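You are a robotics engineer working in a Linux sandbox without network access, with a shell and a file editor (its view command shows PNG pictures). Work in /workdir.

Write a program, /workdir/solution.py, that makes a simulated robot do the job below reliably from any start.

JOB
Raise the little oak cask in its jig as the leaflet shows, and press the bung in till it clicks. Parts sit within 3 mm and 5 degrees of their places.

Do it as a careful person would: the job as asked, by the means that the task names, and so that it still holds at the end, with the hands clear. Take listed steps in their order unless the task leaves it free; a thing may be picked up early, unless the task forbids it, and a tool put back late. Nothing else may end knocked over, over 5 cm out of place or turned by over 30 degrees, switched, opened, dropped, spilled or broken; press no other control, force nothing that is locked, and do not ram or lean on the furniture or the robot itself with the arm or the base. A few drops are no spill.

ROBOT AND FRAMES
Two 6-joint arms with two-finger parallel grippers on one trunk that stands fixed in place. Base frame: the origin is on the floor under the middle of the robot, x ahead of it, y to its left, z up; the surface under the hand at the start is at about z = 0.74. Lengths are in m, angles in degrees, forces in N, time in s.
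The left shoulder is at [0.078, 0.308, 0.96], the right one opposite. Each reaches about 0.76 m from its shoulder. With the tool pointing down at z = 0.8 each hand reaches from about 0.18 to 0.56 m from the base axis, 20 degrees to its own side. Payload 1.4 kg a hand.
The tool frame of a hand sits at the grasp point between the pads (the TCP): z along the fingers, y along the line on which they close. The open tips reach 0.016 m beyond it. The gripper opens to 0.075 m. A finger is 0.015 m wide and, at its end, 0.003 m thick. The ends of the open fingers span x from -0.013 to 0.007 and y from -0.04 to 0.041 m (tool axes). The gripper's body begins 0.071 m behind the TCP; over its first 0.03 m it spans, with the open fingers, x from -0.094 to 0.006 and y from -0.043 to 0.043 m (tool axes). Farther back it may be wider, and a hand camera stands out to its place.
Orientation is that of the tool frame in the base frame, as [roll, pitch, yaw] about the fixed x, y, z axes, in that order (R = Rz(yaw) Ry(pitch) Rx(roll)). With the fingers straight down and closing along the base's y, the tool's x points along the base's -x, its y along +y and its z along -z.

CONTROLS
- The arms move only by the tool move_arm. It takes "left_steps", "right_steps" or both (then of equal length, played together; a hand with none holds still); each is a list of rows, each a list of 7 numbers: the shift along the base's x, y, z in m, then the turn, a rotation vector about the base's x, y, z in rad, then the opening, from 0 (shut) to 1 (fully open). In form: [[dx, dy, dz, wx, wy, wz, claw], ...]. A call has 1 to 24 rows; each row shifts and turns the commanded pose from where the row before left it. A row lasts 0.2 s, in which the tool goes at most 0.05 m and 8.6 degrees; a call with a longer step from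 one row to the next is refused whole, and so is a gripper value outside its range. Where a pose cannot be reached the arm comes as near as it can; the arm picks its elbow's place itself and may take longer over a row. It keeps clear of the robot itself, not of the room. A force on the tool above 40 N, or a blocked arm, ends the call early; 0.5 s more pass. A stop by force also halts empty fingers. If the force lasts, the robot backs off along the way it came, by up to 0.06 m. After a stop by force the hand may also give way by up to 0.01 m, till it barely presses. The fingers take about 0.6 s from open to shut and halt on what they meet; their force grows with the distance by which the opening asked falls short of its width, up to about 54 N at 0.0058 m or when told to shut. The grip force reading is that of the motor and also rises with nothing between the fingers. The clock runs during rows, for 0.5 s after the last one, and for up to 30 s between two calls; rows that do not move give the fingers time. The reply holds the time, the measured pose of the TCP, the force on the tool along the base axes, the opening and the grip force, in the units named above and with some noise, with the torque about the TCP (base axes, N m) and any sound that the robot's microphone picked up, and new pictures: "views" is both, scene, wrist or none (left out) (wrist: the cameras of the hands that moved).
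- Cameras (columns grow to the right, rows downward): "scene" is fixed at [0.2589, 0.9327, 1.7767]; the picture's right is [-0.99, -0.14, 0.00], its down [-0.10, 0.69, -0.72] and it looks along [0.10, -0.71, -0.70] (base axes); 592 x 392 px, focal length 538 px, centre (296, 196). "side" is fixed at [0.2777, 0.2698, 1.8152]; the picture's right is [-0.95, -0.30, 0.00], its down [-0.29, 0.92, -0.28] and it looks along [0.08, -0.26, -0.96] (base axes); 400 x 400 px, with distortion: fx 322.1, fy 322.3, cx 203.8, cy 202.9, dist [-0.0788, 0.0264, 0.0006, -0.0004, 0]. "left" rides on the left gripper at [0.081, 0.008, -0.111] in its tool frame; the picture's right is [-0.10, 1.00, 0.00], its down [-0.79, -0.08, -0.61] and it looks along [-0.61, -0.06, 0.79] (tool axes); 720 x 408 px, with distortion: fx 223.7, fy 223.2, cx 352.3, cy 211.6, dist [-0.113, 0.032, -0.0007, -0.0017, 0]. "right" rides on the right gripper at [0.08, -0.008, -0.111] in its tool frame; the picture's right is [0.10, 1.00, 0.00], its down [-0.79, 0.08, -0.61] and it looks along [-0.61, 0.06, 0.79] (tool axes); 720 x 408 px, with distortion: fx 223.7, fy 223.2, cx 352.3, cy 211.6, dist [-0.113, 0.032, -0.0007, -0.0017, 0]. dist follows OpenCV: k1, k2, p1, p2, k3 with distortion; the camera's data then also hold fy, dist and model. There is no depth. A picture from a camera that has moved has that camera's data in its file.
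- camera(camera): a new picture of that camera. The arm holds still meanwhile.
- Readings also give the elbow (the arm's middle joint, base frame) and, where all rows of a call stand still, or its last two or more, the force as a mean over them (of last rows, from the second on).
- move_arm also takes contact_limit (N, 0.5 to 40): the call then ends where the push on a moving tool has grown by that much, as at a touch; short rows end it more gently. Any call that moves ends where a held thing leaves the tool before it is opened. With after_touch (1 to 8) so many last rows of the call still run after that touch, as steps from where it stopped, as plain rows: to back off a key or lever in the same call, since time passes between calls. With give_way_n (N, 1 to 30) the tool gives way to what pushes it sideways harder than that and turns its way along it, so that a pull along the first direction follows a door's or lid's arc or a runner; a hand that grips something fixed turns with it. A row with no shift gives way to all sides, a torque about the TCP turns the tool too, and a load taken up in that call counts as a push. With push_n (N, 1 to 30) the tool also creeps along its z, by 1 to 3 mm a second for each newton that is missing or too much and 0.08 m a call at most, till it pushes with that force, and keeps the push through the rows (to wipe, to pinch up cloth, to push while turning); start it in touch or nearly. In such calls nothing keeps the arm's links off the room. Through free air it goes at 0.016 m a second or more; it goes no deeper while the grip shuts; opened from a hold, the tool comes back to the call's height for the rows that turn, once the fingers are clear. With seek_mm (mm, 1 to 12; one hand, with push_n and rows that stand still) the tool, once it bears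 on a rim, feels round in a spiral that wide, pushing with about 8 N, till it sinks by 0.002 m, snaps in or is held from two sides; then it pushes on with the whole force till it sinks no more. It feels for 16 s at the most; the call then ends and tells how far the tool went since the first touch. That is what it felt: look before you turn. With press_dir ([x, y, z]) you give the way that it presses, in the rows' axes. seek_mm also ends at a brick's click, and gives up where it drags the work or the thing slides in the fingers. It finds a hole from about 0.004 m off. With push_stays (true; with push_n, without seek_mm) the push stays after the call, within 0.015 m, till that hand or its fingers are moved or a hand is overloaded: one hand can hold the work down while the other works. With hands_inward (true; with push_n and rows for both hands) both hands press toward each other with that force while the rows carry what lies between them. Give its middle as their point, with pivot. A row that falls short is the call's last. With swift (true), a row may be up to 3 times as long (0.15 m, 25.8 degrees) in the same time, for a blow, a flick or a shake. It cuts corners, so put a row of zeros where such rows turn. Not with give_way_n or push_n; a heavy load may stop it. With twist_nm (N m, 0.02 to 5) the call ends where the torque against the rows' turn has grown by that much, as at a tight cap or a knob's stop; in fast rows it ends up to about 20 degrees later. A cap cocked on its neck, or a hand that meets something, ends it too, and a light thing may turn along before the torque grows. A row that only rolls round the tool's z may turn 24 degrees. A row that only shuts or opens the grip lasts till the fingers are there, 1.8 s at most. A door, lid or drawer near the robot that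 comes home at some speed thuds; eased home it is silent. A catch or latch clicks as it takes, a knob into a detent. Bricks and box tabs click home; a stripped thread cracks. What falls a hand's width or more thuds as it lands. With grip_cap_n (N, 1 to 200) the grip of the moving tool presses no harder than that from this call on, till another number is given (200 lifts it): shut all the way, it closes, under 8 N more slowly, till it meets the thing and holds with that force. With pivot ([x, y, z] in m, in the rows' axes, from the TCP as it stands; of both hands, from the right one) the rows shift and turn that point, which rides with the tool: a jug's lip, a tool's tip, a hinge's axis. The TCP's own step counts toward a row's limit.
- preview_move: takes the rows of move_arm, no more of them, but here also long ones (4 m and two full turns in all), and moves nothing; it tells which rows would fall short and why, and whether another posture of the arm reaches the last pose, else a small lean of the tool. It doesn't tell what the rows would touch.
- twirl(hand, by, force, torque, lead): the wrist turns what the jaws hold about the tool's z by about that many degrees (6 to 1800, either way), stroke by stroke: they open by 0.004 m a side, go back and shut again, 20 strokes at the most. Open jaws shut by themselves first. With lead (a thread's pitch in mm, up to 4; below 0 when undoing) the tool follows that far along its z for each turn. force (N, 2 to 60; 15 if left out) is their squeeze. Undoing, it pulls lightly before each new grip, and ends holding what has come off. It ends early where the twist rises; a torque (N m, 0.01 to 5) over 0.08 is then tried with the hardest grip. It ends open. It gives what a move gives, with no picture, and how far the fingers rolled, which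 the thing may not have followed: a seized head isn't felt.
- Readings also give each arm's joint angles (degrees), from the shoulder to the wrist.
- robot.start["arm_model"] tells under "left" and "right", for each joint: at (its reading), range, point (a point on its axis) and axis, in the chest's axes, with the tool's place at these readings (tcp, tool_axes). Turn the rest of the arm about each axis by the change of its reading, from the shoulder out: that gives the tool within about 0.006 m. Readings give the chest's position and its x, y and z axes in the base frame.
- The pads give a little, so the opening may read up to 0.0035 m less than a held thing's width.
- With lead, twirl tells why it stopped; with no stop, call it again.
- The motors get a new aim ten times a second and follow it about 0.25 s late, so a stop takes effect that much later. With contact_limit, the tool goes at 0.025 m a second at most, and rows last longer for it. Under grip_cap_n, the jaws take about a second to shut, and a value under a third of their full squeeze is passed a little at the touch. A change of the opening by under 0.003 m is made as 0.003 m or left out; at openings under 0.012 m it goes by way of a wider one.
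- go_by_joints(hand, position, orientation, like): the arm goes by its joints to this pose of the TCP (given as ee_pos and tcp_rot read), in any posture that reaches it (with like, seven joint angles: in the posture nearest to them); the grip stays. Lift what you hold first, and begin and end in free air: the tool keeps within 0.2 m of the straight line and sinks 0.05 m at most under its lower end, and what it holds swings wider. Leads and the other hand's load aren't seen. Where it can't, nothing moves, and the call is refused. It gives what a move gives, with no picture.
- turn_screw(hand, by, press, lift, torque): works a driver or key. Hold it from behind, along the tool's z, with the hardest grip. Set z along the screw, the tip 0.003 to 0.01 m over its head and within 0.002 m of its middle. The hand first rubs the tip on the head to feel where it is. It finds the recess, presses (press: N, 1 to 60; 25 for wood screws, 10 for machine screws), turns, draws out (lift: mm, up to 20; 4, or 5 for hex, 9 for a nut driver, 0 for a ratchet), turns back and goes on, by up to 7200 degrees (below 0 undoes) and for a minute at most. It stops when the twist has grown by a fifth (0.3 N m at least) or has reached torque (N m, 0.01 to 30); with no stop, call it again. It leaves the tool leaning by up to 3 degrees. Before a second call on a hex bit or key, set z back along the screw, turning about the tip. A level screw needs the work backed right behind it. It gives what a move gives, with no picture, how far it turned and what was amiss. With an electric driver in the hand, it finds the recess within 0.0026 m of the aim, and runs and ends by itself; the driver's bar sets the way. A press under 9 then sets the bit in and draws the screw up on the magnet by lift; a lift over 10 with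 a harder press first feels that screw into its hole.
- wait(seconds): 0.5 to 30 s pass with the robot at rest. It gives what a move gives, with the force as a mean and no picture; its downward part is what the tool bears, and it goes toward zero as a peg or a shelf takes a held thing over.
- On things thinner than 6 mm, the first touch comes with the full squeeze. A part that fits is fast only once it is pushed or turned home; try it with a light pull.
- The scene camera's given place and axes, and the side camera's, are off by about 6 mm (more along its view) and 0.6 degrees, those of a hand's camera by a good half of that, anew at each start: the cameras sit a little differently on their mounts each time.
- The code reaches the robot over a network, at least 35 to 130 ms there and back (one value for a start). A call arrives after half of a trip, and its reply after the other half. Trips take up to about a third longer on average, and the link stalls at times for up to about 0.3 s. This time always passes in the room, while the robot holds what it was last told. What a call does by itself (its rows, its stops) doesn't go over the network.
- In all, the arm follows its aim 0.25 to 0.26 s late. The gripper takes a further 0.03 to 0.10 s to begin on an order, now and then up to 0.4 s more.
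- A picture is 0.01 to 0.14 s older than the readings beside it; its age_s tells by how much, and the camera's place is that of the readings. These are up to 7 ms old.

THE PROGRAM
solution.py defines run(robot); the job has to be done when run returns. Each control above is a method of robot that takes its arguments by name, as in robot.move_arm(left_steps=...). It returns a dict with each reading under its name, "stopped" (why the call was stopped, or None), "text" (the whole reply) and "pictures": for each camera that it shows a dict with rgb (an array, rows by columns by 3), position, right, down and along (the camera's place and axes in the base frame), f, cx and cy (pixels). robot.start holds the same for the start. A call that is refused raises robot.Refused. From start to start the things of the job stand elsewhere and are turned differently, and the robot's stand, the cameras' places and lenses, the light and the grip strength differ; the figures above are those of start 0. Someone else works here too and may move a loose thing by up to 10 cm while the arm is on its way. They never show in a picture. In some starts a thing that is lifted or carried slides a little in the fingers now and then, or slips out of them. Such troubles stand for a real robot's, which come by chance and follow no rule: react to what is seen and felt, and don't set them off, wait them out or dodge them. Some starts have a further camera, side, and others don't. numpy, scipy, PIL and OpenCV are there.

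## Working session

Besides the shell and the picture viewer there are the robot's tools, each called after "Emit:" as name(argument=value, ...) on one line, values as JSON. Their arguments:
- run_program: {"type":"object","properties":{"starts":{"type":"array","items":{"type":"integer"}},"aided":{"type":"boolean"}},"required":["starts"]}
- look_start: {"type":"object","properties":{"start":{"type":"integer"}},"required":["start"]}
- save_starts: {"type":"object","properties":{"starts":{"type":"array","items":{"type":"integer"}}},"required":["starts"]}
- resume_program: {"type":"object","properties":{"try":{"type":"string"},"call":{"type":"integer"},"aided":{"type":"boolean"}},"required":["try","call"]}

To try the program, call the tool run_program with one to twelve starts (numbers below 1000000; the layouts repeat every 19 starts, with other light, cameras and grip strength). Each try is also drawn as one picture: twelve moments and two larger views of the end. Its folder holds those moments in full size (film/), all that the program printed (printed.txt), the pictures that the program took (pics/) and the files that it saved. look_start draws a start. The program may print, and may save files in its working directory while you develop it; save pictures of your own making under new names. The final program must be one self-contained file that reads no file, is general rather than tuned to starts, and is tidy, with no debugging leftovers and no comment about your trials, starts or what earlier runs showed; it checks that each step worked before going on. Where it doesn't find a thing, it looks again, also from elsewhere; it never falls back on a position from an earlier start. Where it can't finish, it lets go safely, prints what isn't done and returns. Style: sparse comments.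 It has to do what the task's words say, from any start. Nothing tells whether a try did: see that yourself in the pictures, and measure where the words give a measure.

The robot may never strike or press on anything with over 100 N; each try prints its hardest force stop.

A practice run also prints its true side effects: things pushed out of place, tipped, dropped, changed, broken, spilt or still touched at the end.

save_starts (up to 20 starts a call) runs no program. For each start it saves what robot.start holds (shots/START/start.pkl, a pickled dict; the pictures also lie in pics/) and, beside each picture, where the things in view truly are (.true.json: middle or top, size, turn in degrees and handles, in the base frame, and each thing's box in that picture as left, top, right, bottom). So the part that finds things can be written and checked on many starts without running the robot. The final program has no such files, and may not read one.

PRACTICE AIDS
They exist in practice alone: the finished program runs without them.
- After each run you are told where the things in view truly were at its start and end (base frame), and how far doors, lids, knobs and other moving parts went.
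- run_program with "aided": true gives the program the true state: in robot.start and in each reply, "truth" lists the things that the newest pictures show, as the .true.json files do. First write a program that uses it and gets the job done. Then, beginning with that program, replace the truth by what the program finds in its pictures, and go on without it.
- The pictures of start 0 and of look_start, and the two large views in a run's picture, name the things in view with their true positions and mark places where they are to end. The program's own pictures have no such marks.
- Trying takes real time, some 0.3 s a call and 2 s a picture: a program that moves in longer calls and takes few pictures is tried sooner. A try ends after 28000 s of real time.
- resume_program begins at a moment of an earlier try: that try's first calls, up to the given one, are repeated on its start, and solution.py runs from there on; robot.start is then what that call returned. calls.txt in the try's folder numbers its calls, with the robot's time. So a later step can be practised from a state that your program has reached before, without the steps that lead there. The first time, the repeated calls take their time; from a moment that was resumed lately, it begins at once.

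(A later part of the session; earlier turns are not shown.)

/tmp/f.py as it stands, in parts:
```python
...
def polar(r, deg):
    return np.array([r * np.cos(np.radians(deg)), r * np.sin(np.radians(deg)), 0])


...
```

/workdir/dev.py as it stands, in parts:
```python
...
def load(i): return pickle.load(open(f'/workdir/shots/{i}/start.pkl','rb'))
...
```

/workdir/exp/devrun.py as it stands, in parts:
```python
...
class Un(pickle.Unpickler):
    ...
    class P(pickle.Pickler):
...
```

```bash
cd /workdir && export OMP_NUM_THREADS=1; cat > t44.py <<'E'
from see import *
np.set_printoptions(precision=1,suppress=True,linewidth=220)
for d in sorted(sum((glob.glob(f'runs/{r}*') for r in sys.argv[1:]),[])):
    S,L,N=pickle.load(open(d+'/log.pkl','rb'));print(d);P=[]
    a=[n[0] for n in N if n[1]=='STEP' and n[3:4]==(('bung',),)][0]
    for n in N:
        if n[0]<a: continue
        if n[1]=='press': P.append(n);continue
        if P:
            u=polar(1,P[0][5][0]);v=polar(1,P[0][5][0]+90)
            print('   ',P[0][0],'press',P[-1][2],P[-1][6],'Fz',P[-1][3][2],'q4',np.array([p[5][3]-P[0][5][3] for p in P[1:]]),'ahead',np.array([u@(p[4]-P[0][4]) for p in P[1:]]),'side %.1f dz %.1f'%(v@(P[-1][4]-P[0][4]),(P[-1][4]-P[0][4])[2]));P=[]
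        if n[1] in('bung','erect'): print(n[0],n[1],n[2],'%.2f %.2f'%n[3:5],*n[5:])
        if n[1]=='regrip': print(n[0],n[1],n[2],n[4][:5],'%.2f'%n[5],n[6])
        if n[1]=='setback' and 'clicked' not in n[2]: print(*n)
        if n[1]=='plan': print(n[:4],n[7])
E
python3 t44.py 034_start103 034_start104
```

```text
runs/034_start103
(55, 'plan', np.float64(0.0005735208188065538), 'right') 27.999999999999996
    85 press 8  Fz 7.7 q4 [-0.1 -0.2 -0.3] ahead [-0.4 -0.5 -1.1] side -0.2 dz -8.0
90 bung [ 0.  -1.8  8.1  0.3 -0.   0.1] 0.94 0.90
    92 press 10  Fz 12.5 q4 [0.  0.1] ahead [-0.3 -0.5] side 0.4 dz -1.0
124 regrip left [0.2 1.1 0.6 6.  3.3] 0.95 [ 0.3 -0.3 -0.3  0.1  0.  -0. ]
128 erect [ 1.5  0.9  1.   2.5  0.1 -0. ] 0.88 0.76 0.0275
136 erect [1.5 1.4 0.6 3.  0.5 0.1] 0.86 0.78 0.0273
144 erect [ 1.7  1.7  0.6  2.9  0.3 -0.1] 0.90 0.73 0.0273
152 erect [1.1 2.1 0.3 3.8 1.  0.2] 0.84 0.84 0.0273
160 erect [1.  0.9 1.  2.4 1.2 0.3] 0.89 0.71 0.0273
    169 press 10  Fz 9.6 q4 [0.1 0. ] ahead [0.3 0.5] side 1.1 dz -1.6
181 regrip left [-0.4  0.8  0.8  2.9  8.3] 0.97 [-0.4  0.4  0.  -0.1 -0.1 -0.2]
185 setback it is not in the fingers as it should be
204 regrip left [0.1 0.5 0.7 2.6 6.8] 0.94 [-1.1 -0.8 -0.8  0.3 -0.2  0.1]
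208 erect [ 1.5 -0.2  1.2  0.2  0.5 -0.2] 0.83 0.75 0.0275
    210 press 14  Fz 14.2 q4 [-0.   0.1  0.1  0.2] ahead [-0.1 -0.2  0.2 -0.8] side 1.6 dz -2.4
227 regrip left [0.1 0.7 0.7 4.5 6.3] 0.91 [-0.  -0.7 -0.4  0.4  0.2  0.1]
231 erect [ 1.3  0.3  0.8  2.7  0.2 -0.3] 0.92 0.83 0.0273
233 erect [ 1.3  1.2  0.9  4.4  0.3 -0.1] 0.91 0.74 0.0273
241 erect [ 1.4  2.4  0.4  6.4  0.3 -0.1] 0.91 0.73 0.0273
249 erect [ 0.7  1.5  0.7  5.1  0.8 -0. ] 0.86 0.75 0.0273
257 erect [-0.2  0.7  1.4  3.9  1.3  0.2] 0.91 0.72 0.0273
    266 press 14  Fz 15.9 q4 [ 0.  -0.1  0.1  0.5] ahead [-0.8 -1.  -1.6 -1.4] side 1.5 dz -5.6
282 regrip left [-0.2  0.9 -0.7  6.1  4.2] 0.92 [ 0.1 -0.6 -0.5  0.5 -0.1 -0.2]
286 erect [ 1.  -1.9  0.4  0.  -0.1 -0. ] 0.91 0.86 0.0273
    288 press 8  Fz 11.8 q4 [-0.1] ahead [-1.] side 0.5 dz -1.2
303 regrip left [0.1 0.2 0.6 6.6 3.9] 0.89 [-0.1  0.3  0.9  0.  -0.3  0. ]
307 erect [0.8 0.3 0.5 3.5 0.3 0. ] 0.83 0.76 0.0273
313 erect [0.5 1.5 1.2 6.6 0.7 0. ] 0.93 0.68 0.0273
321 erect [ 1.1  2.8 -0.5  8.5  1.1  1.1] 0.97 0.89 0.0273
329 erect [ 0.6  2.7 -0.4  8.1  1.3  1.2] 0.97 0.88 0.0273
337 erect [ 0.4  2.8 -0.3  8.   1.7  1.3] 0.94 0.89 0.0273
    346 press 20 snap Fz 21.3 q4 [ 0.1 -0.   0.4  0.7  0.8  0.7  0.1] ahead [-0.5 -0.1 -0.3 -0.7 -0.9 -1.4 -1.9] side 2.7 dz -14.1
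runs/034_start104
(57, 'plan', np.float64(0.00024334170918779665), 'right') 27.999999999999996
    90 press 8  Fz 8.2 q4 [-0.3 -0.4 -0.5] ahead [ 0.3  0.2 -0.9] side 0.4 dz -8.3
95 bung [-0.1 -0.2  5.7 -1.6  0.1  0.1] 0.89 0.86
    97 press 10  Fz 10.2 q4 [0.1 0.1] ahead [-0.4 -0.5] side 0.8 dz -1.8
112 regrip right [-0.2 -0.1  0.8  5.9 -0.4] 0.97 [-0.7  0.3 -0.8 -0.1 -0.1  0. ]
116 erect [-0.3 -1.9  1.3  0.5 -0.1 -0. ] 0.97 0.84 0.0272
    118 press 10  Fz 9.8 q4 [-0.  0.] ahead [-0.2 -0.4] side 0.5 dz -1.5
132 regrip right [-0.2 -0.   1.2  6.6 -0.1] 0.95 [-0.9 -0.3 -0.7  0.3 -0.1 -0.1]
136 erect [-0.1 -1.8  1.5  0.9 -0.3  0.1] 0.97 0.85 0.027
    138 press 14  Fz 15.0 q4 [0.  0.  0.1 0.2] ahead [-0.2 -0.4 -0.6 -1.3] side 0.8 dz -3.2
162 regrip right [-0.1 -0.2  1.1  6.8 -0.2] 0.95 [-0.8  0.8 -0.1 -0.1 -0.2  0. ]
166 erect [-0.5 -0.6  1.1  2.8  0.  -0.1] 0.94 0.87 0.027
170 erect [-0.6 -0.5  1.6  4.2  0.1 -0.1] 0.94 0.78 0.027
172 erect [-0.4  1.   0.2  6.6 -0.1 -0.6] 0.92 0.90 0.027
180 erect [-0.   0.5  0.6  6.6 -0.6 -0.3] 0.94 0.85 0.027
188 erect [-0.1  0.6  1.   7.6 -0.9 -0.3] 0.92 0.86 0.027
    197 press 18  Fz 20.1 q4 [0.1 0.1 0.3 0.4 0.4 0.5] ahead [-0.  -0.3 -0.6 -0.7 -1.4 -2.1] side 0.0 dz -5.2
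213 regrip right [-0.3  0.6 -0.3  7.8 -0.3] 0.95 [-0.4 -0.9  0.3  0.  -0.2  0.1]
217 erect [-0.1 -1.7  0.4  1.2 -0.2 -0. ] 0.97 0.90 0.027
    219 press 16  Fz 16.6 q4 [-0.   0.   0.2  0.2  0.3] ahead [-0.2 -0.4 -1.1 -1.3 -2. ] side 0.4 dz -3.9
236 regrip right [-0.1 -0.5  0.6  6.3 -0.6] 0.97 [-0.7 -0.3 -0.9  0.3 -0.2 -0.2]
240 erect [-0.1 -2.3  1.2  1.  -0.4  0.1] 0.95 0.90 0.0272
    242 press 12  Fz 14.1 q4 [-0.   0.   0.1] ahead [-0.3 -0.5 -0.8] side 0.5 dz -2.1
263 regrip right [ 0.1 -0.3  1.   5.6 -1.1] 0.97 [ 0.7 -0.7  0.2  0.4  0.1  0.2]
267 erect [-0.  -0.1  0.9  4.7 -0.1 -0.2] 0.97 0.87 0.027
275 erect [ 0.1 -0.3  1.5  5.1 -0.  -0.1] 0.96 0.80 0.027
283 erect [ 0.  -0.4  1.7  5.8 -0.   0. ] 1.00 0.77 0.027
291 erect [ 0.1 -0.8  1.8  5.3 -0.   0. ] 1.00 0.81 0.027
299 erect [ 0.2 -0.8  1.8  5.3 -0.1  0.5] 0.97 0.80 0.027
    308 press 12  Fz 13.1 q4 [0. 0. 0.] ahead [-0.1 -0.3 -0.6] side 0.1 dz -2.2
321 regrip right [-0.2  0.7  0.9  7.7  0.4] 0.97 [-0.7  0.5  0.6 -0.  -0.1  0.2]
325 erect [-0.2  0.2  0.6  3.4 -0.2 -0.2] 0.95 0.91 0.027
333 erect [-0.  -0.4  1.8  4.4 -0.3 -0.3] 0.94 0.74 0.027
341 erect [ 0.2 -1.4  2.2  4.1 -0.6 -0.3] 0.97 0.75 0.027
349 erect [ 0.1 -1.7  2.6  4.4 -0.6 -0.1] 0.97 0.70 0.027
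357 erect [ 0.3 -2.   2.9  4.5 -0.9 -0.3] 0.99 0.65 0.027
    366 press 6  Fz 6.4 q4 [] ahead [] side 0.0 dz 0.0
385 regrip right [-0.1  1.2  1.   8.1 -0.2] 0.97 [ 1.  -1.  -0.6  0.6  0.4  0.1]
389 erect [ 0.6 -0.7  1.2  4.  -0.4 -0.3] 1.00 0.83 0.0272
392 erect [ 0.2  0.5  0.2  5.8  0.  -0.7] 0.97 0.91 0.0272
400 erect [ 0.1  0.3  0.5  5.8  0.5 -0.6] 1.00 0.89 0.0272
408 erect [-0.  -0.3  0.8  5.   1.  -0.4] 0.91 0.91 0.0272
416 erect [ 0.1 -0.3  1.   5.1  1.  -0. ] 0.97 0.93 0.0272
    425 press 16  Fz 17.8 q4 [0.3 0.4 0.4 0.5 0.5] ahead [-0.3 -0.4 -0.7 -1.1 -1.5] side 0.9 dz -5.0
448 regrip right [-0.3 -0.1 -0.6  5.8  1.8] 0.97 [-0.9 -0.1 -0.1  0.1  0.2 -0.1]
452 erect [ 0.3 -3.1  0.4 -1.8 -0.1  0.1] 0.93 0.89 0.0272
459 erect [ 0.2 -2.7  0.8 -0.1  0.1 -0.2] 1.00 0.90 0.0272
    461 press 8  Fz 8.7 q4 [0.1] ahead [-0.2] side 0.0 dz -0.7
```

```bash
cd /workdir; ls; wc -l src/*.py
```

```text
aim.py
aims.py
ba.py
ba0.py
ba1.pkl
ba1.py
ba2.pkl
ba2.py
bah.pkl
bah.py
base.py
bias.py
c1.txt
c2.txt
cal2.py
cal_1.pkl
cal_12.pkl
cal_14.pkl
cal_2.pkl
cal_3.pkl
cal_9.pkl
calib.py
calib0.py
colour.pkl
d2.py
d3.py
d4.py
d5.py
d6.py
d7.pkl
d7.py
d8.py
dev.py
dyn.pkl
dyn.py
exp
fake.py
final.py
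fit.py
fit1.py
fit2.py
fit3.py
geo.py
go.sh
lib.py
mk.py
mon.sh
mon.txt
mont.py
pics
plot.py
poses.pkl
press.py
rect.py
ring.py
runs
see.py
shots
shots.py
showv.py
slips.py
solution.py
src
src_old1
src_old10
src_old2
src_old3
src_old4
src_old5
src_old6
src_old7
src_old8
src_old9
start0
t1.py
t10.py
t11.py
t12.py
t13.py
t14.py
t15.py
t16.pkl
t16.py
t17.py
t18.py
t19.py
t2.py
t20.py
t21.py
t22.pkl
t22.py
t23.py
t24.py
t25.py
t26.py
t27.py
t28.py
t29.py
t3.py
t30.py
t31.py
t32.py
t33.py
t34.py
t35.py
t36.py
t37.py
t38.py
t39.py
t4.py
t40.py
t41.py
t42.py
t43.py
t44.py
t5.py
t6.py
t7.py
t8.py
t9.py
tapstat.py
tr.py
v
v3.pkl
vis.py
world.py
z2.py
zoom.py
zv.py
   71 src/a_math.py
   67 src/b_chain.py
  141 src/c_arm.py
  235 src/d_mesh.py
   80 src/e_kit.py
  195 src/f_track.py
  117 src/g_hand.py
   52 src/h_room.py
  147 src/i_bench.py
  138 src/j_move.py
  179 src/k_grip.py
  567 src/l_job.py
   11 src/z_run.py
 2000 total
```

```bash
cd /workdir; cat src/l_job.py
```

```text
AROUND = spins(*range(0, 360, 10))
ORDER = [20, 60, 340, 300, 260, 100, 220, 140, 180]
# Height of each part's seat above the jig's floor, in mm.
SEATS = {'foot hoop': 0, 'bottom': -4, 'waist hoop': 36, 'chest hoop': 90, 'top hoop': 124, 'head': 132}
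# Radius and height of the rim on which a part may be pressed, and how far above its seat it may hang.
RIMS = {'foot hoop': (53, 16, 12), 'bottom': (0, 34, 6), 'waist hoop': (58, 14, 10), 'chest hoop': (58, 14, 50),
        'top hoop': (53.5, 16, 16), 'head': (16, 29, 8), 'bung': (0, 28, 6)}
STAIRS = {'foot hoop': [(48, [2, 2, 5], 1), (17, [1, 1, 3], 2)], 'bottom': [(14, [1.5, 1.5, 3], 1)],
          'waist hoop': [(15, [1, 1, 3], 2)]}
FLAT_PLAY, STAVE_PLAY = spread([0.9, 0.9, 0.1], [0.1, 0.1, 1.5]), spread([1, 1, 0.1], [1, 1, 2])
BUNG_PLAY, BUNG_PADS, BUNG_LEAN = spread(1, [6, 6, 1]), np.array([0, 0, 0.022]), 2


def pinch(radius, height, depth, leeway=2, reserve=0):
    options = box((90, -90), range(10, 51, 5))
    return Hold([grasp((radius * MM, 0, height * MM), side, lean, depth * MM) for side, lean in options],
                0.1 * ((options[:, 1] - 25) / 20) ** 2, 20, 1.2, 54, leeway, reserve)


def across(top, depth, opening, width, force, leans, sides=(90, -90), best=25, spare=20):
    options = box(sides, leans)
    return Hold([grasp(np.array(top) * MM, side, lean, depth * MM) for side, lean in options],
                0.1 * ((options[:, 1] - best) / spare) ** 2, opening, width, force)


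def lying(alongs, height, depth, opening, width):
    options = box(alongs, range(-30, 41, 10))
    return Hold([grasp(np.array([0, along, height]) * MM, 90, lean, depth * MM) for along, lean in options],
                0.1 * (options[:, 1] / 30) ** 2, opening, width, 25, 1)


STAVE = across((-0.6, 0, 140), 13, 28, 8.7, 35, range(20, 55, 3))
PARTS = {
    'foot hoop': ('small hoop', pinch(53, 16, 11)),
    'bottom': ('bottom', across((0, 0, 34), 11, 75, 63, 30, range(10, 51, 5), (0, 180))),
    'waist hoop': ('large hoop', pinch(58, 14, 9.5)),
    'chest hoop': ('large hoop', pinch(58, 14, 6, 1, 3)),
    'top hoop': ('small hoop', pinch(53, 16, 6, 1, 3)),
    'head': ('head', across((0, 0, 29), 11, 60, 39.3, 30, range(15, 46, 5))),
    'bung': ('bung', across((0, 0, 28), 12, 44, 26.4, 15, range(28, 35, 2), [90], 28, 1.5)),
}
EASY_HOLDS = {'bung': across((0, 0, 28), 10, 36, 26.4, 15, range(5, 51, 5)),
              'bung on its side': lying([0], 19, 12, 40, 26.4),
              'stave on its back': lying((-35, 30, 40), 12, 10.5, 52, 38),
              'stave on its face': lying((-35, -10, 10, 30, 40), 16, 12, 52, 38.5)}


def label(name):
    return f'stave at {name} degrees' if name in ORDER else name


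def about(point_mm, R):
    return pose(np.array(point_mm) * MM, R) @ pose(-np.array(point_mm) * MM)


def alike(kind):
    """The motions after which a thing of that kind looks the same."""
    if kind in FALLEN:
        whole, lie = FALLEN[kind]
        return spins(0) + [lie @ about((0, 0, 70), turn('x', 180)) @ inv(lie)] * (whole == 'stave')
    return {'bottom': spins(0, 180), 'stave': spins(0)}.get(kind, AROUND)


def ways_out(thing):
    """Ways to lift a thing. A stave jams if its top is pulled aside before it has risen; the pads may be askew."""
    if thing.kind != 'stave':
        return level_ways(alike(thing.kind), 0, 18, 45)
    back, tilts = -np.sign(thing.T[0, 0]), {(-1.5, -1, 0): 0, (-1.2, 1, 6): 0.2}
    options = list(product(tilts, (0, 3, 6, 9)))
    return Ways([[pose((0, 0, h * MM), turn('y', back * tilt)) @ about((0, 0, pivot), turn('y', back * askew))
                  for h, pivot, tilt in zip((0, 22, 55), (134, 180, 134), row)] for row, askew in options],
                [tilts[row] + (askew / 7) ** 2 for row, askew in options])


def in_ring(out, along, up, roll=0, tilt=0):
    """A stave's pose against its slot, in mm and degrees."""
    swing = pose((-RING, 0, 0), turn('z', np.degrees(along * MM / RING)))
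    return swing @ pose((RING + out * MM, 0, up * MM), turn('xy', (-roll, tilt)))


def neighbours(azimuth):
    """Whether the slots on either side are filled before this one."""
    return [(azimuth + step) % 360 in ORDER[:ORDER.index(azimuth)] for step in (-40, 40)]


def slot_ways(azimuth):
    """Ways into a slot of the ring, keeping away from the neighbours that stand by then."""
    right, left = neighbours(azimuth)
    if right and left:
        low = [in_ring(out, 0, up, 0, tilt) for out, up, tilt in ((0, 5, 0.3), (1, 24, 1.3), (3, 58, 4))]
        return Ways([low + [in_ring(13, 0, 84, 0, tilt)] for tilt in (6, 10)], [0, 0.03])
    away = right - left
    sides = sorted({0, away}) if away else [-1, 0, 1]
    rolls = sorted({(s * a + 0.4 * away, s * b) for s in sides for a, b in ((0, 0), (0, 7), (2, 10), (4, 14), (6, 16))})
    poses, drawback = [], []
    for (roll, high_roll), (tilt, high_tilt) in product(rolls, [(0, 0), (0, 6), (-1.5, -4)] + [(-3, -9)] * (not away)):
        roll -= away * 0.36 * tilt
        poses.append([in_ring(0, 0, 5, roll, tilt), in_ring(-1, 3 * away, 24, roll + 0.15 * (high_roll - roll), tilt),
                      in_ring(-2, 9 * away, 62, high_roll, high_tilt)])
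        drawback.append((roll / 6) ** 2 + (tilt / 4) ** 2 + (abs(high_roll) + abs(high_tilt)) / 150)
    return Ways(poses, drawback)


class Cooper(Handler):
    def __init__(self, robot):
        super().__init__(robot)
        self.fitted = {}

    @property
    def ring(self):
        return {azimuth: self.fitted[azimuth] for azimuth in ORDER if azimuth in self.fitted}

    @property
    def jig(self):
        return self.all('jig')[0]

    def spare(self, kind):
        return [thing for thing in self.all(kind) if not thing.carrier]

    def seat(self, name):
        """Where a part belongs; a stave's name is its bearing in the ring."""
        if name in ORDER:
            return self.jig.T @ pose(polar(RING, name), turn('z', name))
        if name == 'bung':
            return self.fitted['head'].T @ pose((0, 0, 0.015))
        return self.jig.T @ pose((0, 0, SEATS[name] * MM))

    def fetch(self, things, hold, seat, ways_in, bias=lambda thing: 0):
        """Chooses a thing, a hand and a grip that suit both the taking and the placing, and takes the thing up."""
        plans = []
        for hand in self.left, self.right:
            if hand.held:
                self.park(hand.mate)
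                return hand
        for hand in self.left, self.right:
            placing = self.effort(hand, seat, ways_in, hold.grips, hold.opening, self.obstacles())[0] + hold.drawback
            grips = hold.grips[np.isfinite(placing)]
            for thing in things if len(grips) else []:
                ways = ways_out(thing)
                taking, best = self.effort(hand, footing(thing), ways, grips, hold.opening, self.obstacles(thing))
                cost = taking + placing[np.isfinite(placing)] + bias(thing)
                plans.append((cost.min(), hand, thing, ways.poses[best[cost.argmin()]], grips[cost.argmin()]))
        cost, hand, thing, way, grip = min(plans, key=lambda plan: plan[0], default=[np.inf] * 5)
        if cost == np.inf:
            raise Awkward('no way to take a part to its place')
        note('plan', cost, hand.name, thing.kind, thing.T[:2, 3] * 1000, 'lean', np.degrees(np.arccos(-grip[2, 2])), offset(np.eye(4), way[0])[3:])
        self.park(hand.mate)
        self.take(hand, thing, way, grip, hold)
        return hand

    def bring(self, hand, seat, ways):
        """Carries the held thing to the mouth of the best way into its seat, and returns that way."""
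        thing, hold, way = hand.held, hand.hold, None
        for _ in range(3):
            cost, best = self.effort(hand, seat(), ways, inv(thing.local)[None], hold.opening, self.obstacles())
            if way is not None and cost > 0.7 * self.effort(
                    hand, seat(), Ways([way]), inv(thing.local)[None], hold.opening, self.obstacles())[0] - 0.3:
                break
            way = ways.poses[best[0]]
            note('way', cost, *[offset(np.eye(4), T)[3:] for T in way], hand.solve(seat() @ way @ inv(thing.local))[:, 2])
            self.travel(hand, seat() @ way[-1] @ inv(thing.local))
            self.check(hand)
        return way

    def set_down(self, hand, ways, drop=2):
        """Sets the held thing down by the best of some ways, which are given in the room's frame."""
        thing = hand.held
        if self.effort(hand, np.eye(4), ways, inv(thing.local)[None], hand.hold.opening, self.obstacles())[0] == np.inf:
            raise Awkward('no way to set a part down')
        way = self.bring(hand, lambda: np.eye(4), ways)
        self.lower(hand, lambda T: T, [(T, tolerance, 2) for T, tolerance in zip(way[::-1], (2, 1.2, 1.5))])
        self.release(hand, spread(2, 2))
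        hand.rise(0.045)
        thing.put(raised(way[0], -drop * MM), spread([2, 2, 1], [1, 1, 3]))

    def shift(self, thing, hold):
        """Moves a thing to a free place on the table, where it is easier to take."""
        spots = box([0.38, 0.41], np.arange(-0.42, 0.33, 0.04), [TABLE_Z])
        room = clearance([Solid(thing.mesh.dots)], pose(spots), self.obstacles(thing), 0.03, 0)
        spots = spots[room > room.max() - 0.005]
        spots = spots[np.argsort(norm(spots - thing.T[:3, 3], axis=1))[:6]]
        ways = level_ways([a @ b @ c for a, b, c in product(pose(spots), spins(0, 180), alike(thing.kind))], 2, 20, 45)
        hand = self.fetch([thing], hold, np.eye(4), ways)
        self.set_down(hand, ways)
        self.watch(hand, thing)
        raise Setback('a part had to be moved to where it is easier to take')

    def free_slots(self):
        slots = [t.T @ spin @ slot for t in self.things for slot in SLOTS.get(t.kind, []) for spin in spins(0, 180)]
        return [slot for slot in slots if all(norm((t.T - slot)[:2, 3]) > 0.045 for t in self.all('stave'))]

    def stand_up(self, thing):
        """Stands a fallen stave in a rack, or a fallen bung in its hole."""
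        (kind, lie), hold = FALLEN[thing.kind], EASY_HOLDS[thing.kind]
        if kind == 'stave':
            drop, stairs, seats = 18, [(1, 0, 18), (1.7, 0, 31), (2.5, 0, 55)], self.free_slots()
        else:
            drop, stairs = 3, [(0, 0, 9), (0, 0, 18), (0, 0, 32)]
            seats = self.seat('bung') @ AROUND
        ways = Ways([seat @ pose(np.array(stairs) * MM) @ inv(lie) for seat in seats])
        try:
            hand = self.fetch([thing], hold, np.eye(4), ways)
            self.set_down(hand, ways, drop)
        except Awkward:
            self.shift(thing, hold)
        thing.kind, thing.mesh = kind, MESH[kind]
        thing.put(thing.T @ lie, spread([1.5, 2, 1], [2, 2, 3]))
        self.view(hand, apply(thing.T, thing.mesh.dots.mean(0)), 0.22, 50)
        self.watch(hand, thing)
        note('stood up', thing.seen, thing.T[:3, 3] * 1000)

    def carry(self, name, lowest, highest, lean=np.eye(4)):
        """Takes a round part and holds it above its seat. Returns the hand and the turn that the part is to have."""
        kind, hold = PARTS[name]
        ways = level_ways(alike(kind) @ lean, lowest, (lowest + highest) / 2, highest)
        if not (self.spare(kind) or self.left.held or self.right.held):
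            self.survey([kind])
        try:
            hand = self.fetch(self.spare(kind), hold, self.seat(name), ways,
                              lambda thing: name in ('foot hoop', 'waist hoop') and thing.T[1, 3] < 0)
        except Awkward:
            self.shift(self.spare(kind)[0], EASY_HOLDS.get(kind, hold))
        return hand, pose(R=self.bring(hand, lambda: self.seat(name), ways)[0, :3, :3])

    def let_go(self, hand, name, seat, play, rise, things=()):
        """Lets the held part fall into its seat and looks at it there."""
        thing = self.fitted[name] = hand.held
        self.release(hand, play)
        thing.seat(seat, play, self.jig)
        hand.rise(rise)
        self.watch(hand, thing, *things)
        note('let go', thing.kind, thing.seen, thing.shown, offset(seat, thing.T))

    def lay(self, name):
        """Lays a hoop or the bottom in the jig."""
        stairs = STAIRS[name] + [(3, [0.6, 0.6, 2.5], 2)]
        hand, yaw = self.carry(name, 2, stairs[0][0] + 20)
        self.lower(hand, lambda up: self.seat(name) @ raised(yaw, up * MM), stairs)
        self.let_go(hand, name, self.seat(name) @ yaw, FLAT_PLAY, 0.035 + stairs[0][0] * MM / 2)

    def sits(self, name):
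        thing, seat = self.fitted[name], self.seat(name)
        miss = offset(seat, thing.T)
        return thing.seen > 0.45 and norm(miss[:2]) < 3 and abs(miss[2]) < 1.6 and slant(seat, thing.T) < 2

    def prospects(self, azimuth):
        """For each spare stave, how hard the later slots are to fill with the others."""
        staves, later = self.spare('stave'), ORDER[ORDER.index(azimuth) + 1:]
        cost, points = np.full((len(later), len(staves)), 3.0), crust([self.jig])
        for hand in self.left, self.right:
            taking = [self.effort(hand, footing(t), ways_out(t), STAVE.grips, 0.02, points)[0] for t in staves]
            for row, slot in zip(cost, later):
                placing = self.effort(hand, self.seat(slot), slot_ways(slot), STAVE.grips, 0.02, points)[0]
                row[:] = np.minimum(row, (placing + taking).min(1))
        others = (np.delete(cost, k, 1) for k in range(len(staves)))
        return {t: rest[linear_sum_assignment(rest)].sum() for t, rest in zip(staves, others)}

    def stand(self, azimuth):
        """Takes a stave from a rack and stands it in the groove between the foot hoop and the bottom."""
        def seat():
            return self.seat(azimuth)

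        def groove():
            hoop, bottom = (offset(seat(), t.T)[0] + RING / MM for t in floor)
            along = 0.5 - wrap(azimuth) / 220
            if len(beside) == 2:
                shifts = [offset(self.seat(a), self.ring[a].T @ pose((0, 0, 0.05)))[1] for a in beside]
                along = np.clip(np.mean(shifts), -2, 2)
            return seat() @ in_ring(min((hoop + bottom) / 2 + 0.2, hoop + 0.5), along, 0)

        floor = [self.fitted[name] for name in ('foot hoop', 'bottom')]
        beside = [a for a in self.ring if abs(wrap(a - azimuth)) == 40]
        near = floor + [self.fitted[name] for name in ['waist hoop'] + beside]
        ways, away = slot_ways(azimuth), -np.diff(np.array(neighbours(azimuth), int))[0]
        for neighbour in beside:
            self.plumb(neighbour)
        prospects = {} if self.left.held or self.right.held else self.prospects(azimuth)
        hand = self.fetch(self.spare('stave'), STAVE, seat(), ways, prospects.get)
        thing = hand.held
        way = self.bring(hand, seat, ways)
        for T in way[:1:-1] if len(beside) == 2 else []:
            self.lower(hand, lambda _: groove() @ T, [(0, [2, 1.2, 4], 2)], near)
        self.convey(hand, groove() @ way[1])
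        spin = wrap(2 * bearing(inv(self.jig.T) @ floor[1].T)) / 2
        sidestep = away * np.clip(0.8 + 0.5 * away * spin, 0.4, 2.5)
        for stair in (21, [0.7, 1, 2.5], 3), (13, [1, 1.3, 2.5], 1), (6, [1.2, 1, 3], 1):
            self.lower(hand, lambda up: groove() @ in_ring(0, sidestep * (up > 10), up - 5) @ way[0], [stair], near)
            if any(self.slumps(a) for a in beside):
                raise Setback('a neighbour has been pushed in')
        note('floor', offset(seat(), groove())[:2], *[offset(self.jig.T, t.T)[:3] for t in floor], sidestep)
        miss = offset(seat(), thing.T)
        if miss[2] > 13 or norm(miss[:2]) > 5:
            raise Setback('the stave does not go into the groove')
        self.let_go(hand, azimuth, groove(), STAVE_PLAY, 0.022, near)

    def slumps(self, azimuth):
        return self.ring[azimuth].seen > 0.5 and offset(self.seat(azimuth), self.ring[azimuth].T)[4] < -4

    def plumb(self, azimuth, least_seen=0):
        """Makes sure that a stave stands. One that leans in is drawn back, one that hangs high is pressed down."""
        stave = self.ring[azimuth]
        if stave.seen >= least_seen and not self.slumps(azimuth) and abs(offset(self.seat(azimuth), stave.T)[2]) < 2.5:
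            return
        for _ in range(4):
            self.examine(stave, azimuth)
            miss = offset(self.seat(azimuth), stave.T)
            if stave.seen < 0.4:
                break
            if self.slumps(azimuth):
                hand = self.touch(lambda: apply(stave.T, (-0.018, 0, 0.126)), range(-90, 91, 15), [stave])
                free = clearance(finger_solids(0), hand.T, apply(stave.T, stave.mesh.dots))[0]
                hand.through(pose(polar(free - 0.13 * np.radians(miss[4]) + 0.002, azimuth)) @ hand.T, step=0.004)
            elif miss[2] > 2.5:
                hand = self.touch(lambda: apply(stave.T, (0, 0, STAVE_HEIGHT)), range(-90, 91, 15), [stave])
                hand.through(raised(hand.T, -0.012 - miss[2] * MM))
            else:
                stave.seat(stave.T, STAVE_PLAY, self.jig)
                return
            hand.rise(0.04)
        raise Failed('a stave does not stand in its place')

    def girth(self, height, radius):
        """Points on the outside of the staves at that height, in the jig's frame."""
        arc = np.array([polar(radius, a) + (0, 0, height) for a in (-13, 13)]) * MM - (RING, 0, 0)
        return np.vstack([apply(inv(self.jig.T) @ self.ring[a].T, arc) for a in sorted(self.ring)]) * (1, 1, 0)

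    def crown(self, height=140, radius=51):
        """The smallest circle round the staves at that height: a level pose on their tops, and its radius."""
        middles = box(np.arange(-4, 4.1, 0.1), np.arange(-4, 4.1, 0.1), [0]) * MM
        radii = cdist(middles, self.girth(height, radius)) / MM
        best = np.exp((radii - radius) / 0.7).sum(1).argmin()
        return self.jig.T @ pose(middles[best] + (0, 0, STAVE_HEIGHT)), radii[best].max()

    def leans(self, tag):
        note('leans', tag, norm(self.girth(140, 51), axis=1).reshape(-1, 2).mean(1) / MM - 51, offset(self.jig.T, self.crown()[0])[:2],
             self.crown()[1], self.crown(124, 53.4)[1], np.array([self.ring[a].seen for a in sorted(self.ring)]))

    def hoop(self, name):
        """Slips a hoop over the staves' tops, its far side first, and lets it fall onto its ledge."""
        def goal(stair):
            out, up, tilt = stair
            return self.crown()[0] @ yaw @ pose((out * MM, 0, up * MM)) @ about((55, 0, 0), turn('y', -tilt))

        staves = list(self.ring.values())
        hand, yaw = self.carry(name, 137 - SEATS[name], 165 - SEATS[name])
        for _ in range(2):
            self.watch(hand, *staves)
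        self.leans('before')
        if name == 'chest hoop':
            self.lower(hand, goal, [((0, 5, 0), [1, 1, 2.5], 2), ((0, -5, 0), [1, 1, 1.5], 2)], staves)
            self.leans('around')
            for _ in range(5):
                if self.crown(124, 53.4)[1] < 55.8:
                    break
                points = self.girth(140, 51).reshape(-1, 2, 3).mean(1)
                worst = points[norm(points, axis=1).argmax()]
                aside = self.jig.T @ pose(-worst / norm(worst) * 0.0055 + (0, 0, STAVE_HEIGHT - 0.005)) @ yaw
                self.lower(hand, lambda _: aside, [(0, [1, 1, 1.5], 1)], staves)
                self.leans('pushed')
            self.lower(hand, goal, [((0.8, -6, 0), [0.8, 0.8, 1.5], 2)], staves)
        else:
            self.lower(hand, goal, [((-1.5, 9, 3), [0.8, 0.7, 2], 2), ((-1.5, 2.5, 3), [0.8, 0.6, 1.3], 2),
                                    ((1.5, 2, 3), [0.8, 0.6, 1.3], 2), ((0.8, -4, 1.5), [0.8, 0.8, 1.5], 2),
                                    ((0.3, -7, 0.5), [1, 1, 1.5], 1)], staves)
        self.leans('last')
        self.let_go(hand, name, self.seat(name) @ yaw, FLAT_PLAY, 0.03, staves)

    def examine(self, thing, name):
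        """Looks at a part from farther off, and finds out how it lies if it is not in its seat."""
        seat = self.seat(name)
        hand = min(self.left, self.right, key=lambda h: norm((h.T - seat)[:3, 3]) + bool(h.held))
        if norm((hand.mate.T - seat)[:2, 3]) < 0.2:
            self.park(hand.mate)
        at = seat[:3, 3] + (0, 0, 0.09 if name in ORDER else 0.02)
        self.view(hand, at, 0.17, 45)
        picture = self.watch(hand, thing, *self.ring.values())
        if thing.seen < 0.65 and name in RIMS:
            room = RIMS[name][2] / 2
            hanging = seat @ pose((0, 0, room * MM), thing.local[:3, :3])
            thing.put(hanging, spread([1.5, 1.5, 0.7 * room], [4, 4, 0]), self.jig)
            self.update(hand, picture, [thing], rough=True)
        note('examined', name, thing.seen, thing.shown, offset(seat, thing.T)[:3], slant(seat, thing.T))

    def bed(self, name):
        """Makes sure that a part sits. One that hangs askew is pressed at its highest point, stroking outwards."""
        def spot():
            return thing.T[:3, 3] + thing.T[:3, 2] * height * MM + out * radius * MM

        thing, (radius, height, _) = self.fitted[name], RIMS[name]
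        if thing.seen > 0.75 and self.sits(name):
            return
        for _ in range(4):
            self.examine(thing, name)
            if self.sits(name):
                thing.seat(thing.T, FLAT_PLAY, self.jig)
                return
            out = np.array([0, 0, 1]) - thing.T[:3, 2] * thing.T[2, 2]
            out /= norm(out)
            side = np.degrees(np.arctan2(out[1], out[0]))
            hand = self.touch(spot, side + np.array([-120, -90, -60, 60, 90, 120]), [thing])
            hand.through(raised(hand.T, -0.01), pose(polar(0.004 * ('hoop' in name), side)) @ raised(hand.T, -0.018))
            hand.rise(0.045)
        raise Failed(f'the {name} does not sit in its place')

    def close(self, name):
        """Lays the head in the cask's mouth."""
        hand, yaw = self.carry(name, 2, 32)
        self.lower(hand, lambda up: self.crown()[0] @ raised(yaw, (up - 8) * MM),
                   [(13, [1, 1, 2.5], 2), (4, [1, 1, 2], 1)], [*self.ring.values(), self.fitted['top hoop']])
        self.let_go(hand, name, self.crown()[0] @ raised(yaw, -0.008), FLAT_PLAY, 0.03)

    def caught(self, thing):
        """Whether it is the bung and hangs in its hole; from there it would take the head along if it were lifted."""
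        return thing.kind == 'bung' and norm((thing.T - self.seat('bung'))[:3, 3]) < 0.01

    def press(self, hand, posture, forces):
        """Presses the held bung down harder and harder till it clicks or the wrist gives way, and eases off again."""
        bung = hand.held
        with suppress(Halted):
            for force in forces:
                if not hand.clicked() and norm(offset(self.seat('bung'), bung.T)[:2]) < 4:
                    hand.bear(posture, apply(bung.T, BUNG_PADS), force)
                    note('press', force, hand.reply[hand.name + '_ft_force'], hand.T[:3, 3] * 1000, hand.motor, hand.heard)
        with suppress(Halted):
            hand.bear(posture, apply(bung.T, BUNG_PADS), 0)

    def plug(self):
        """Feels the bung into its hole till it catches. Returns the hand, and the posture to press from."""
        def above(up):
            return self.seat('bung') @ lean @ pose(np.array([aside, ahead, up]) * MM)

        hand, lean = self.carry('bung', 6, 32, pose(R=turn('x', BUNG_LEAN + 2)))
        head, hand.heard = self.fitted['head'], ''
        for aside, ahead in (0, 1.7), (0, 3.4), (0, 0), (1.8, 1.7), (-1.8, 1.7), (0, 5), (0, -1.7):
            self.lower(hand, above, [(22, [2, 2, 3], 1), (16, [1, 1, 2], 2)], [head])
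            posture = hand.motor
            self.press(hand, posture, (2, 4, 6, 8))
            self.watch(hand, head)
            self.make_sure(hand)
            note('bung', offset(self.seat('bung') @ lean, hand.held.T), hand.held.seen, head.seen)
            if self.caught(hand.held):
                return hand, posture
            hand.through(above(22) @ inv(hand.held.local))
        raise Setback('the bung does not go in')

    def regrip(self, bung):
        """Takes the bung lightly as it leans in its hole, and sets it up by drawing its top along."""
        def seat():
            return self.seat('bung') @ ways.poses[best[k], 0]

        def top():
            return seat() @ pose((0, apply(inv(seat()) @ bung.T, BUNG_PADS)[1], 0)) @ hold.grips[k]

        hold, head = PARTS['bung'][1], self.fitted['head']
        ways = level_ways(AROUND @ pose(R=turn('x', BUNG_LEAN)), 6, 26)
        plans = [(hand, *self.effort(hand, self.seat('bung'), ways, hold.grips, hold.opening, self.obstacles(bung)))
                 for hand in (self.left, self.right)]
        hand, cost, best = min(plans, key=lambda plan: plan[1].min())
        k = (cost + hold.drawback).argmin()
        self.park(hand.mate)
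        hand.opening, hand.heard = hold.opening, ''
        self.travel(hand, raised(top(), 0.02))
        self.watch(hand, bung, head)
        hand.through(top())
        self.settle(hand, top, within(seat(), [1, 1.5, 1.5], 2), [bung, head])
        note('regrip', hand.name, cost[k], offset(seat(), bung.T), bung.seen, offset(top(), hand.T))
        self.shut(hand, bung, hold, 6)
        bung.put(hand.T @ inv(hold.grips[k]), np.zeros(6), hand)
        for _ in range(5):
            bung.shake(spread([1, 0.5, 1], [1, 6, 1]))
            self.watch(hand, head)
            self.make_sure(hand)
            tilt = offset(seat(), bung.T)[3]
            note('erect', offset(seat(), bung.T), bung.seen, head.seen, hand.width)
            if abs(tilt) < 1.5:
                break
            hand.trim(pose(seat()[:3, 1] * BUNG_PADS[2] * np.radians(tilt)) @ hand.T, within(seat(), [1, 0.5, 1], 2))
        return hand, hand.motor

    def stop(self, name):
        """Presses the bung home. It leans back a little meanwhile, which the wrist bears best."""
        caught = [thing for thing in self.all(name) if self.caught(thing)]
        hand, posture = self.regrip(caught[0]) if caught else self.plug()
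        hand.fingers(0, grip_cap_n=35)
        self.press(hand, posture, range(6, 25, 2))
        if not hand.clicked():
            raise Setback('the bung has not clicked')
        seat = self.seat(name) @ pose(R=turn('z', bearing(inv(self.seat(name)) @ hand.held.T)))
        self.let_go(hand, name, seat, FLAT_PLAY, 0.03, [self.fitted['head']])

    def landed(self, thing, name):
        """Whether a part that has left the fingers above its seat has fallen into it."""
        seat = self.seat(name)
        if thing.kind in FALLEN or norm((thing.T - seat)[:2, 3]) > 0.025:
            return False
        if name not in ORDER:
            seat = seat @ pose((0, 0, 0.006 * (name == 'bung')), turn('z', bearing(inv(seat) @ thing.T)))
        thing.seat(seat, STAVE_PLAY if name in ORDER else BUNG_PLAY if name == 'bung' else FLAT_PLAY, self.jig)
        self.examine(thing, name)
        if thing.seen > 0.5 and name != 'bung':
            self.fitted[name] = thing
        return thing.seen > 0.5

    def recover(self, name):
        """After a setback, lifts what a hand still holds, finds again what it has lost, and stands that up."""
        for hand in self.left, self.right:
            thing = hand.held
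            if thing and self.holds(hand) and not self.caught(thing):
                hand.rise(0.03)
            elif thing:
                hand.fumbles += hand.hold.reserve > 0
                self.release(hand, spread(5, 5))
                note('dropped', thing.kind, thing.T[:3, 3] * 1000, thing.home[:3, 3] * 1000)
                hand.rise(0.04)
                near = thing.T[:3, 3] - (0.05 * (thing.kind == 'stave'), 0, 0)
                if not self.landed(thing, name):
                    thing.put(thing.home, spread([3, 3, 0.2], [2, 3, 4]))
                    self.seek(hand, thing, near)
        if self.lost and self.missing([self.lost]):
            self.survey([self.lost])
        for thing in self.things:
            if thing.kind in FALLEN:
                self.stand_up(thing)

    def attempt(self, step, name):
        for tries in range(10):
            try:
                if tries:
                    self.recover(name)
                if name not in self.fitted or step is Cooper.confirm:
                    step(self, name)
                return
            except (Halted, Setback) as trouble:
                note('setback', str(trouble))
                print(f'Setback with the {label(name)}: {trouble}.')
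        raise Failed('too many setbacks')

    def confirm(self, name):
        if name in ORDER:
            self.plumb(name, 0.6)
        else:
            self.bed(name)

    def fit(self, step, name):
        self.attempt(step, name)
        self.attempt(Cooper.confirm, name)

    def withdraw(self):
        """Puts back whatever is still held, and takes the hands clear."""
        for hand in self.left, self.right:
            with suppress(Failed, Halted, Setback):
                if hand.held and self.grips(hand) and not self.caught(hand.held):
                    self.set_down(hand, level_ways(hand.held.home @ alike(hand.held.kind), 2, 25, 55))
            if hand.held:
                self.release(hand, spread(5, 5))
            with suppress(Halted):
                if hand.T[2, 3] < 0.96:
                    hand.rise(0.03)
            with suppress(Halted):
                self.park(hand)

    def take_stock(self, _):
        self.survey([kind for kind in KIT if kind != 'bung'], thorough=True)


STEPS = ([(Cooper.lay, name) for name in STAIRS] + [(Cooper.stand, azimuth) for azimuth in ORDER] +
         [(Cooper.hoop, 'chest hoop'), (Cooper.hoop, 'top hoop'), (Cooper.close, 'head'), (Cooper.stop, 'bung')])
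```

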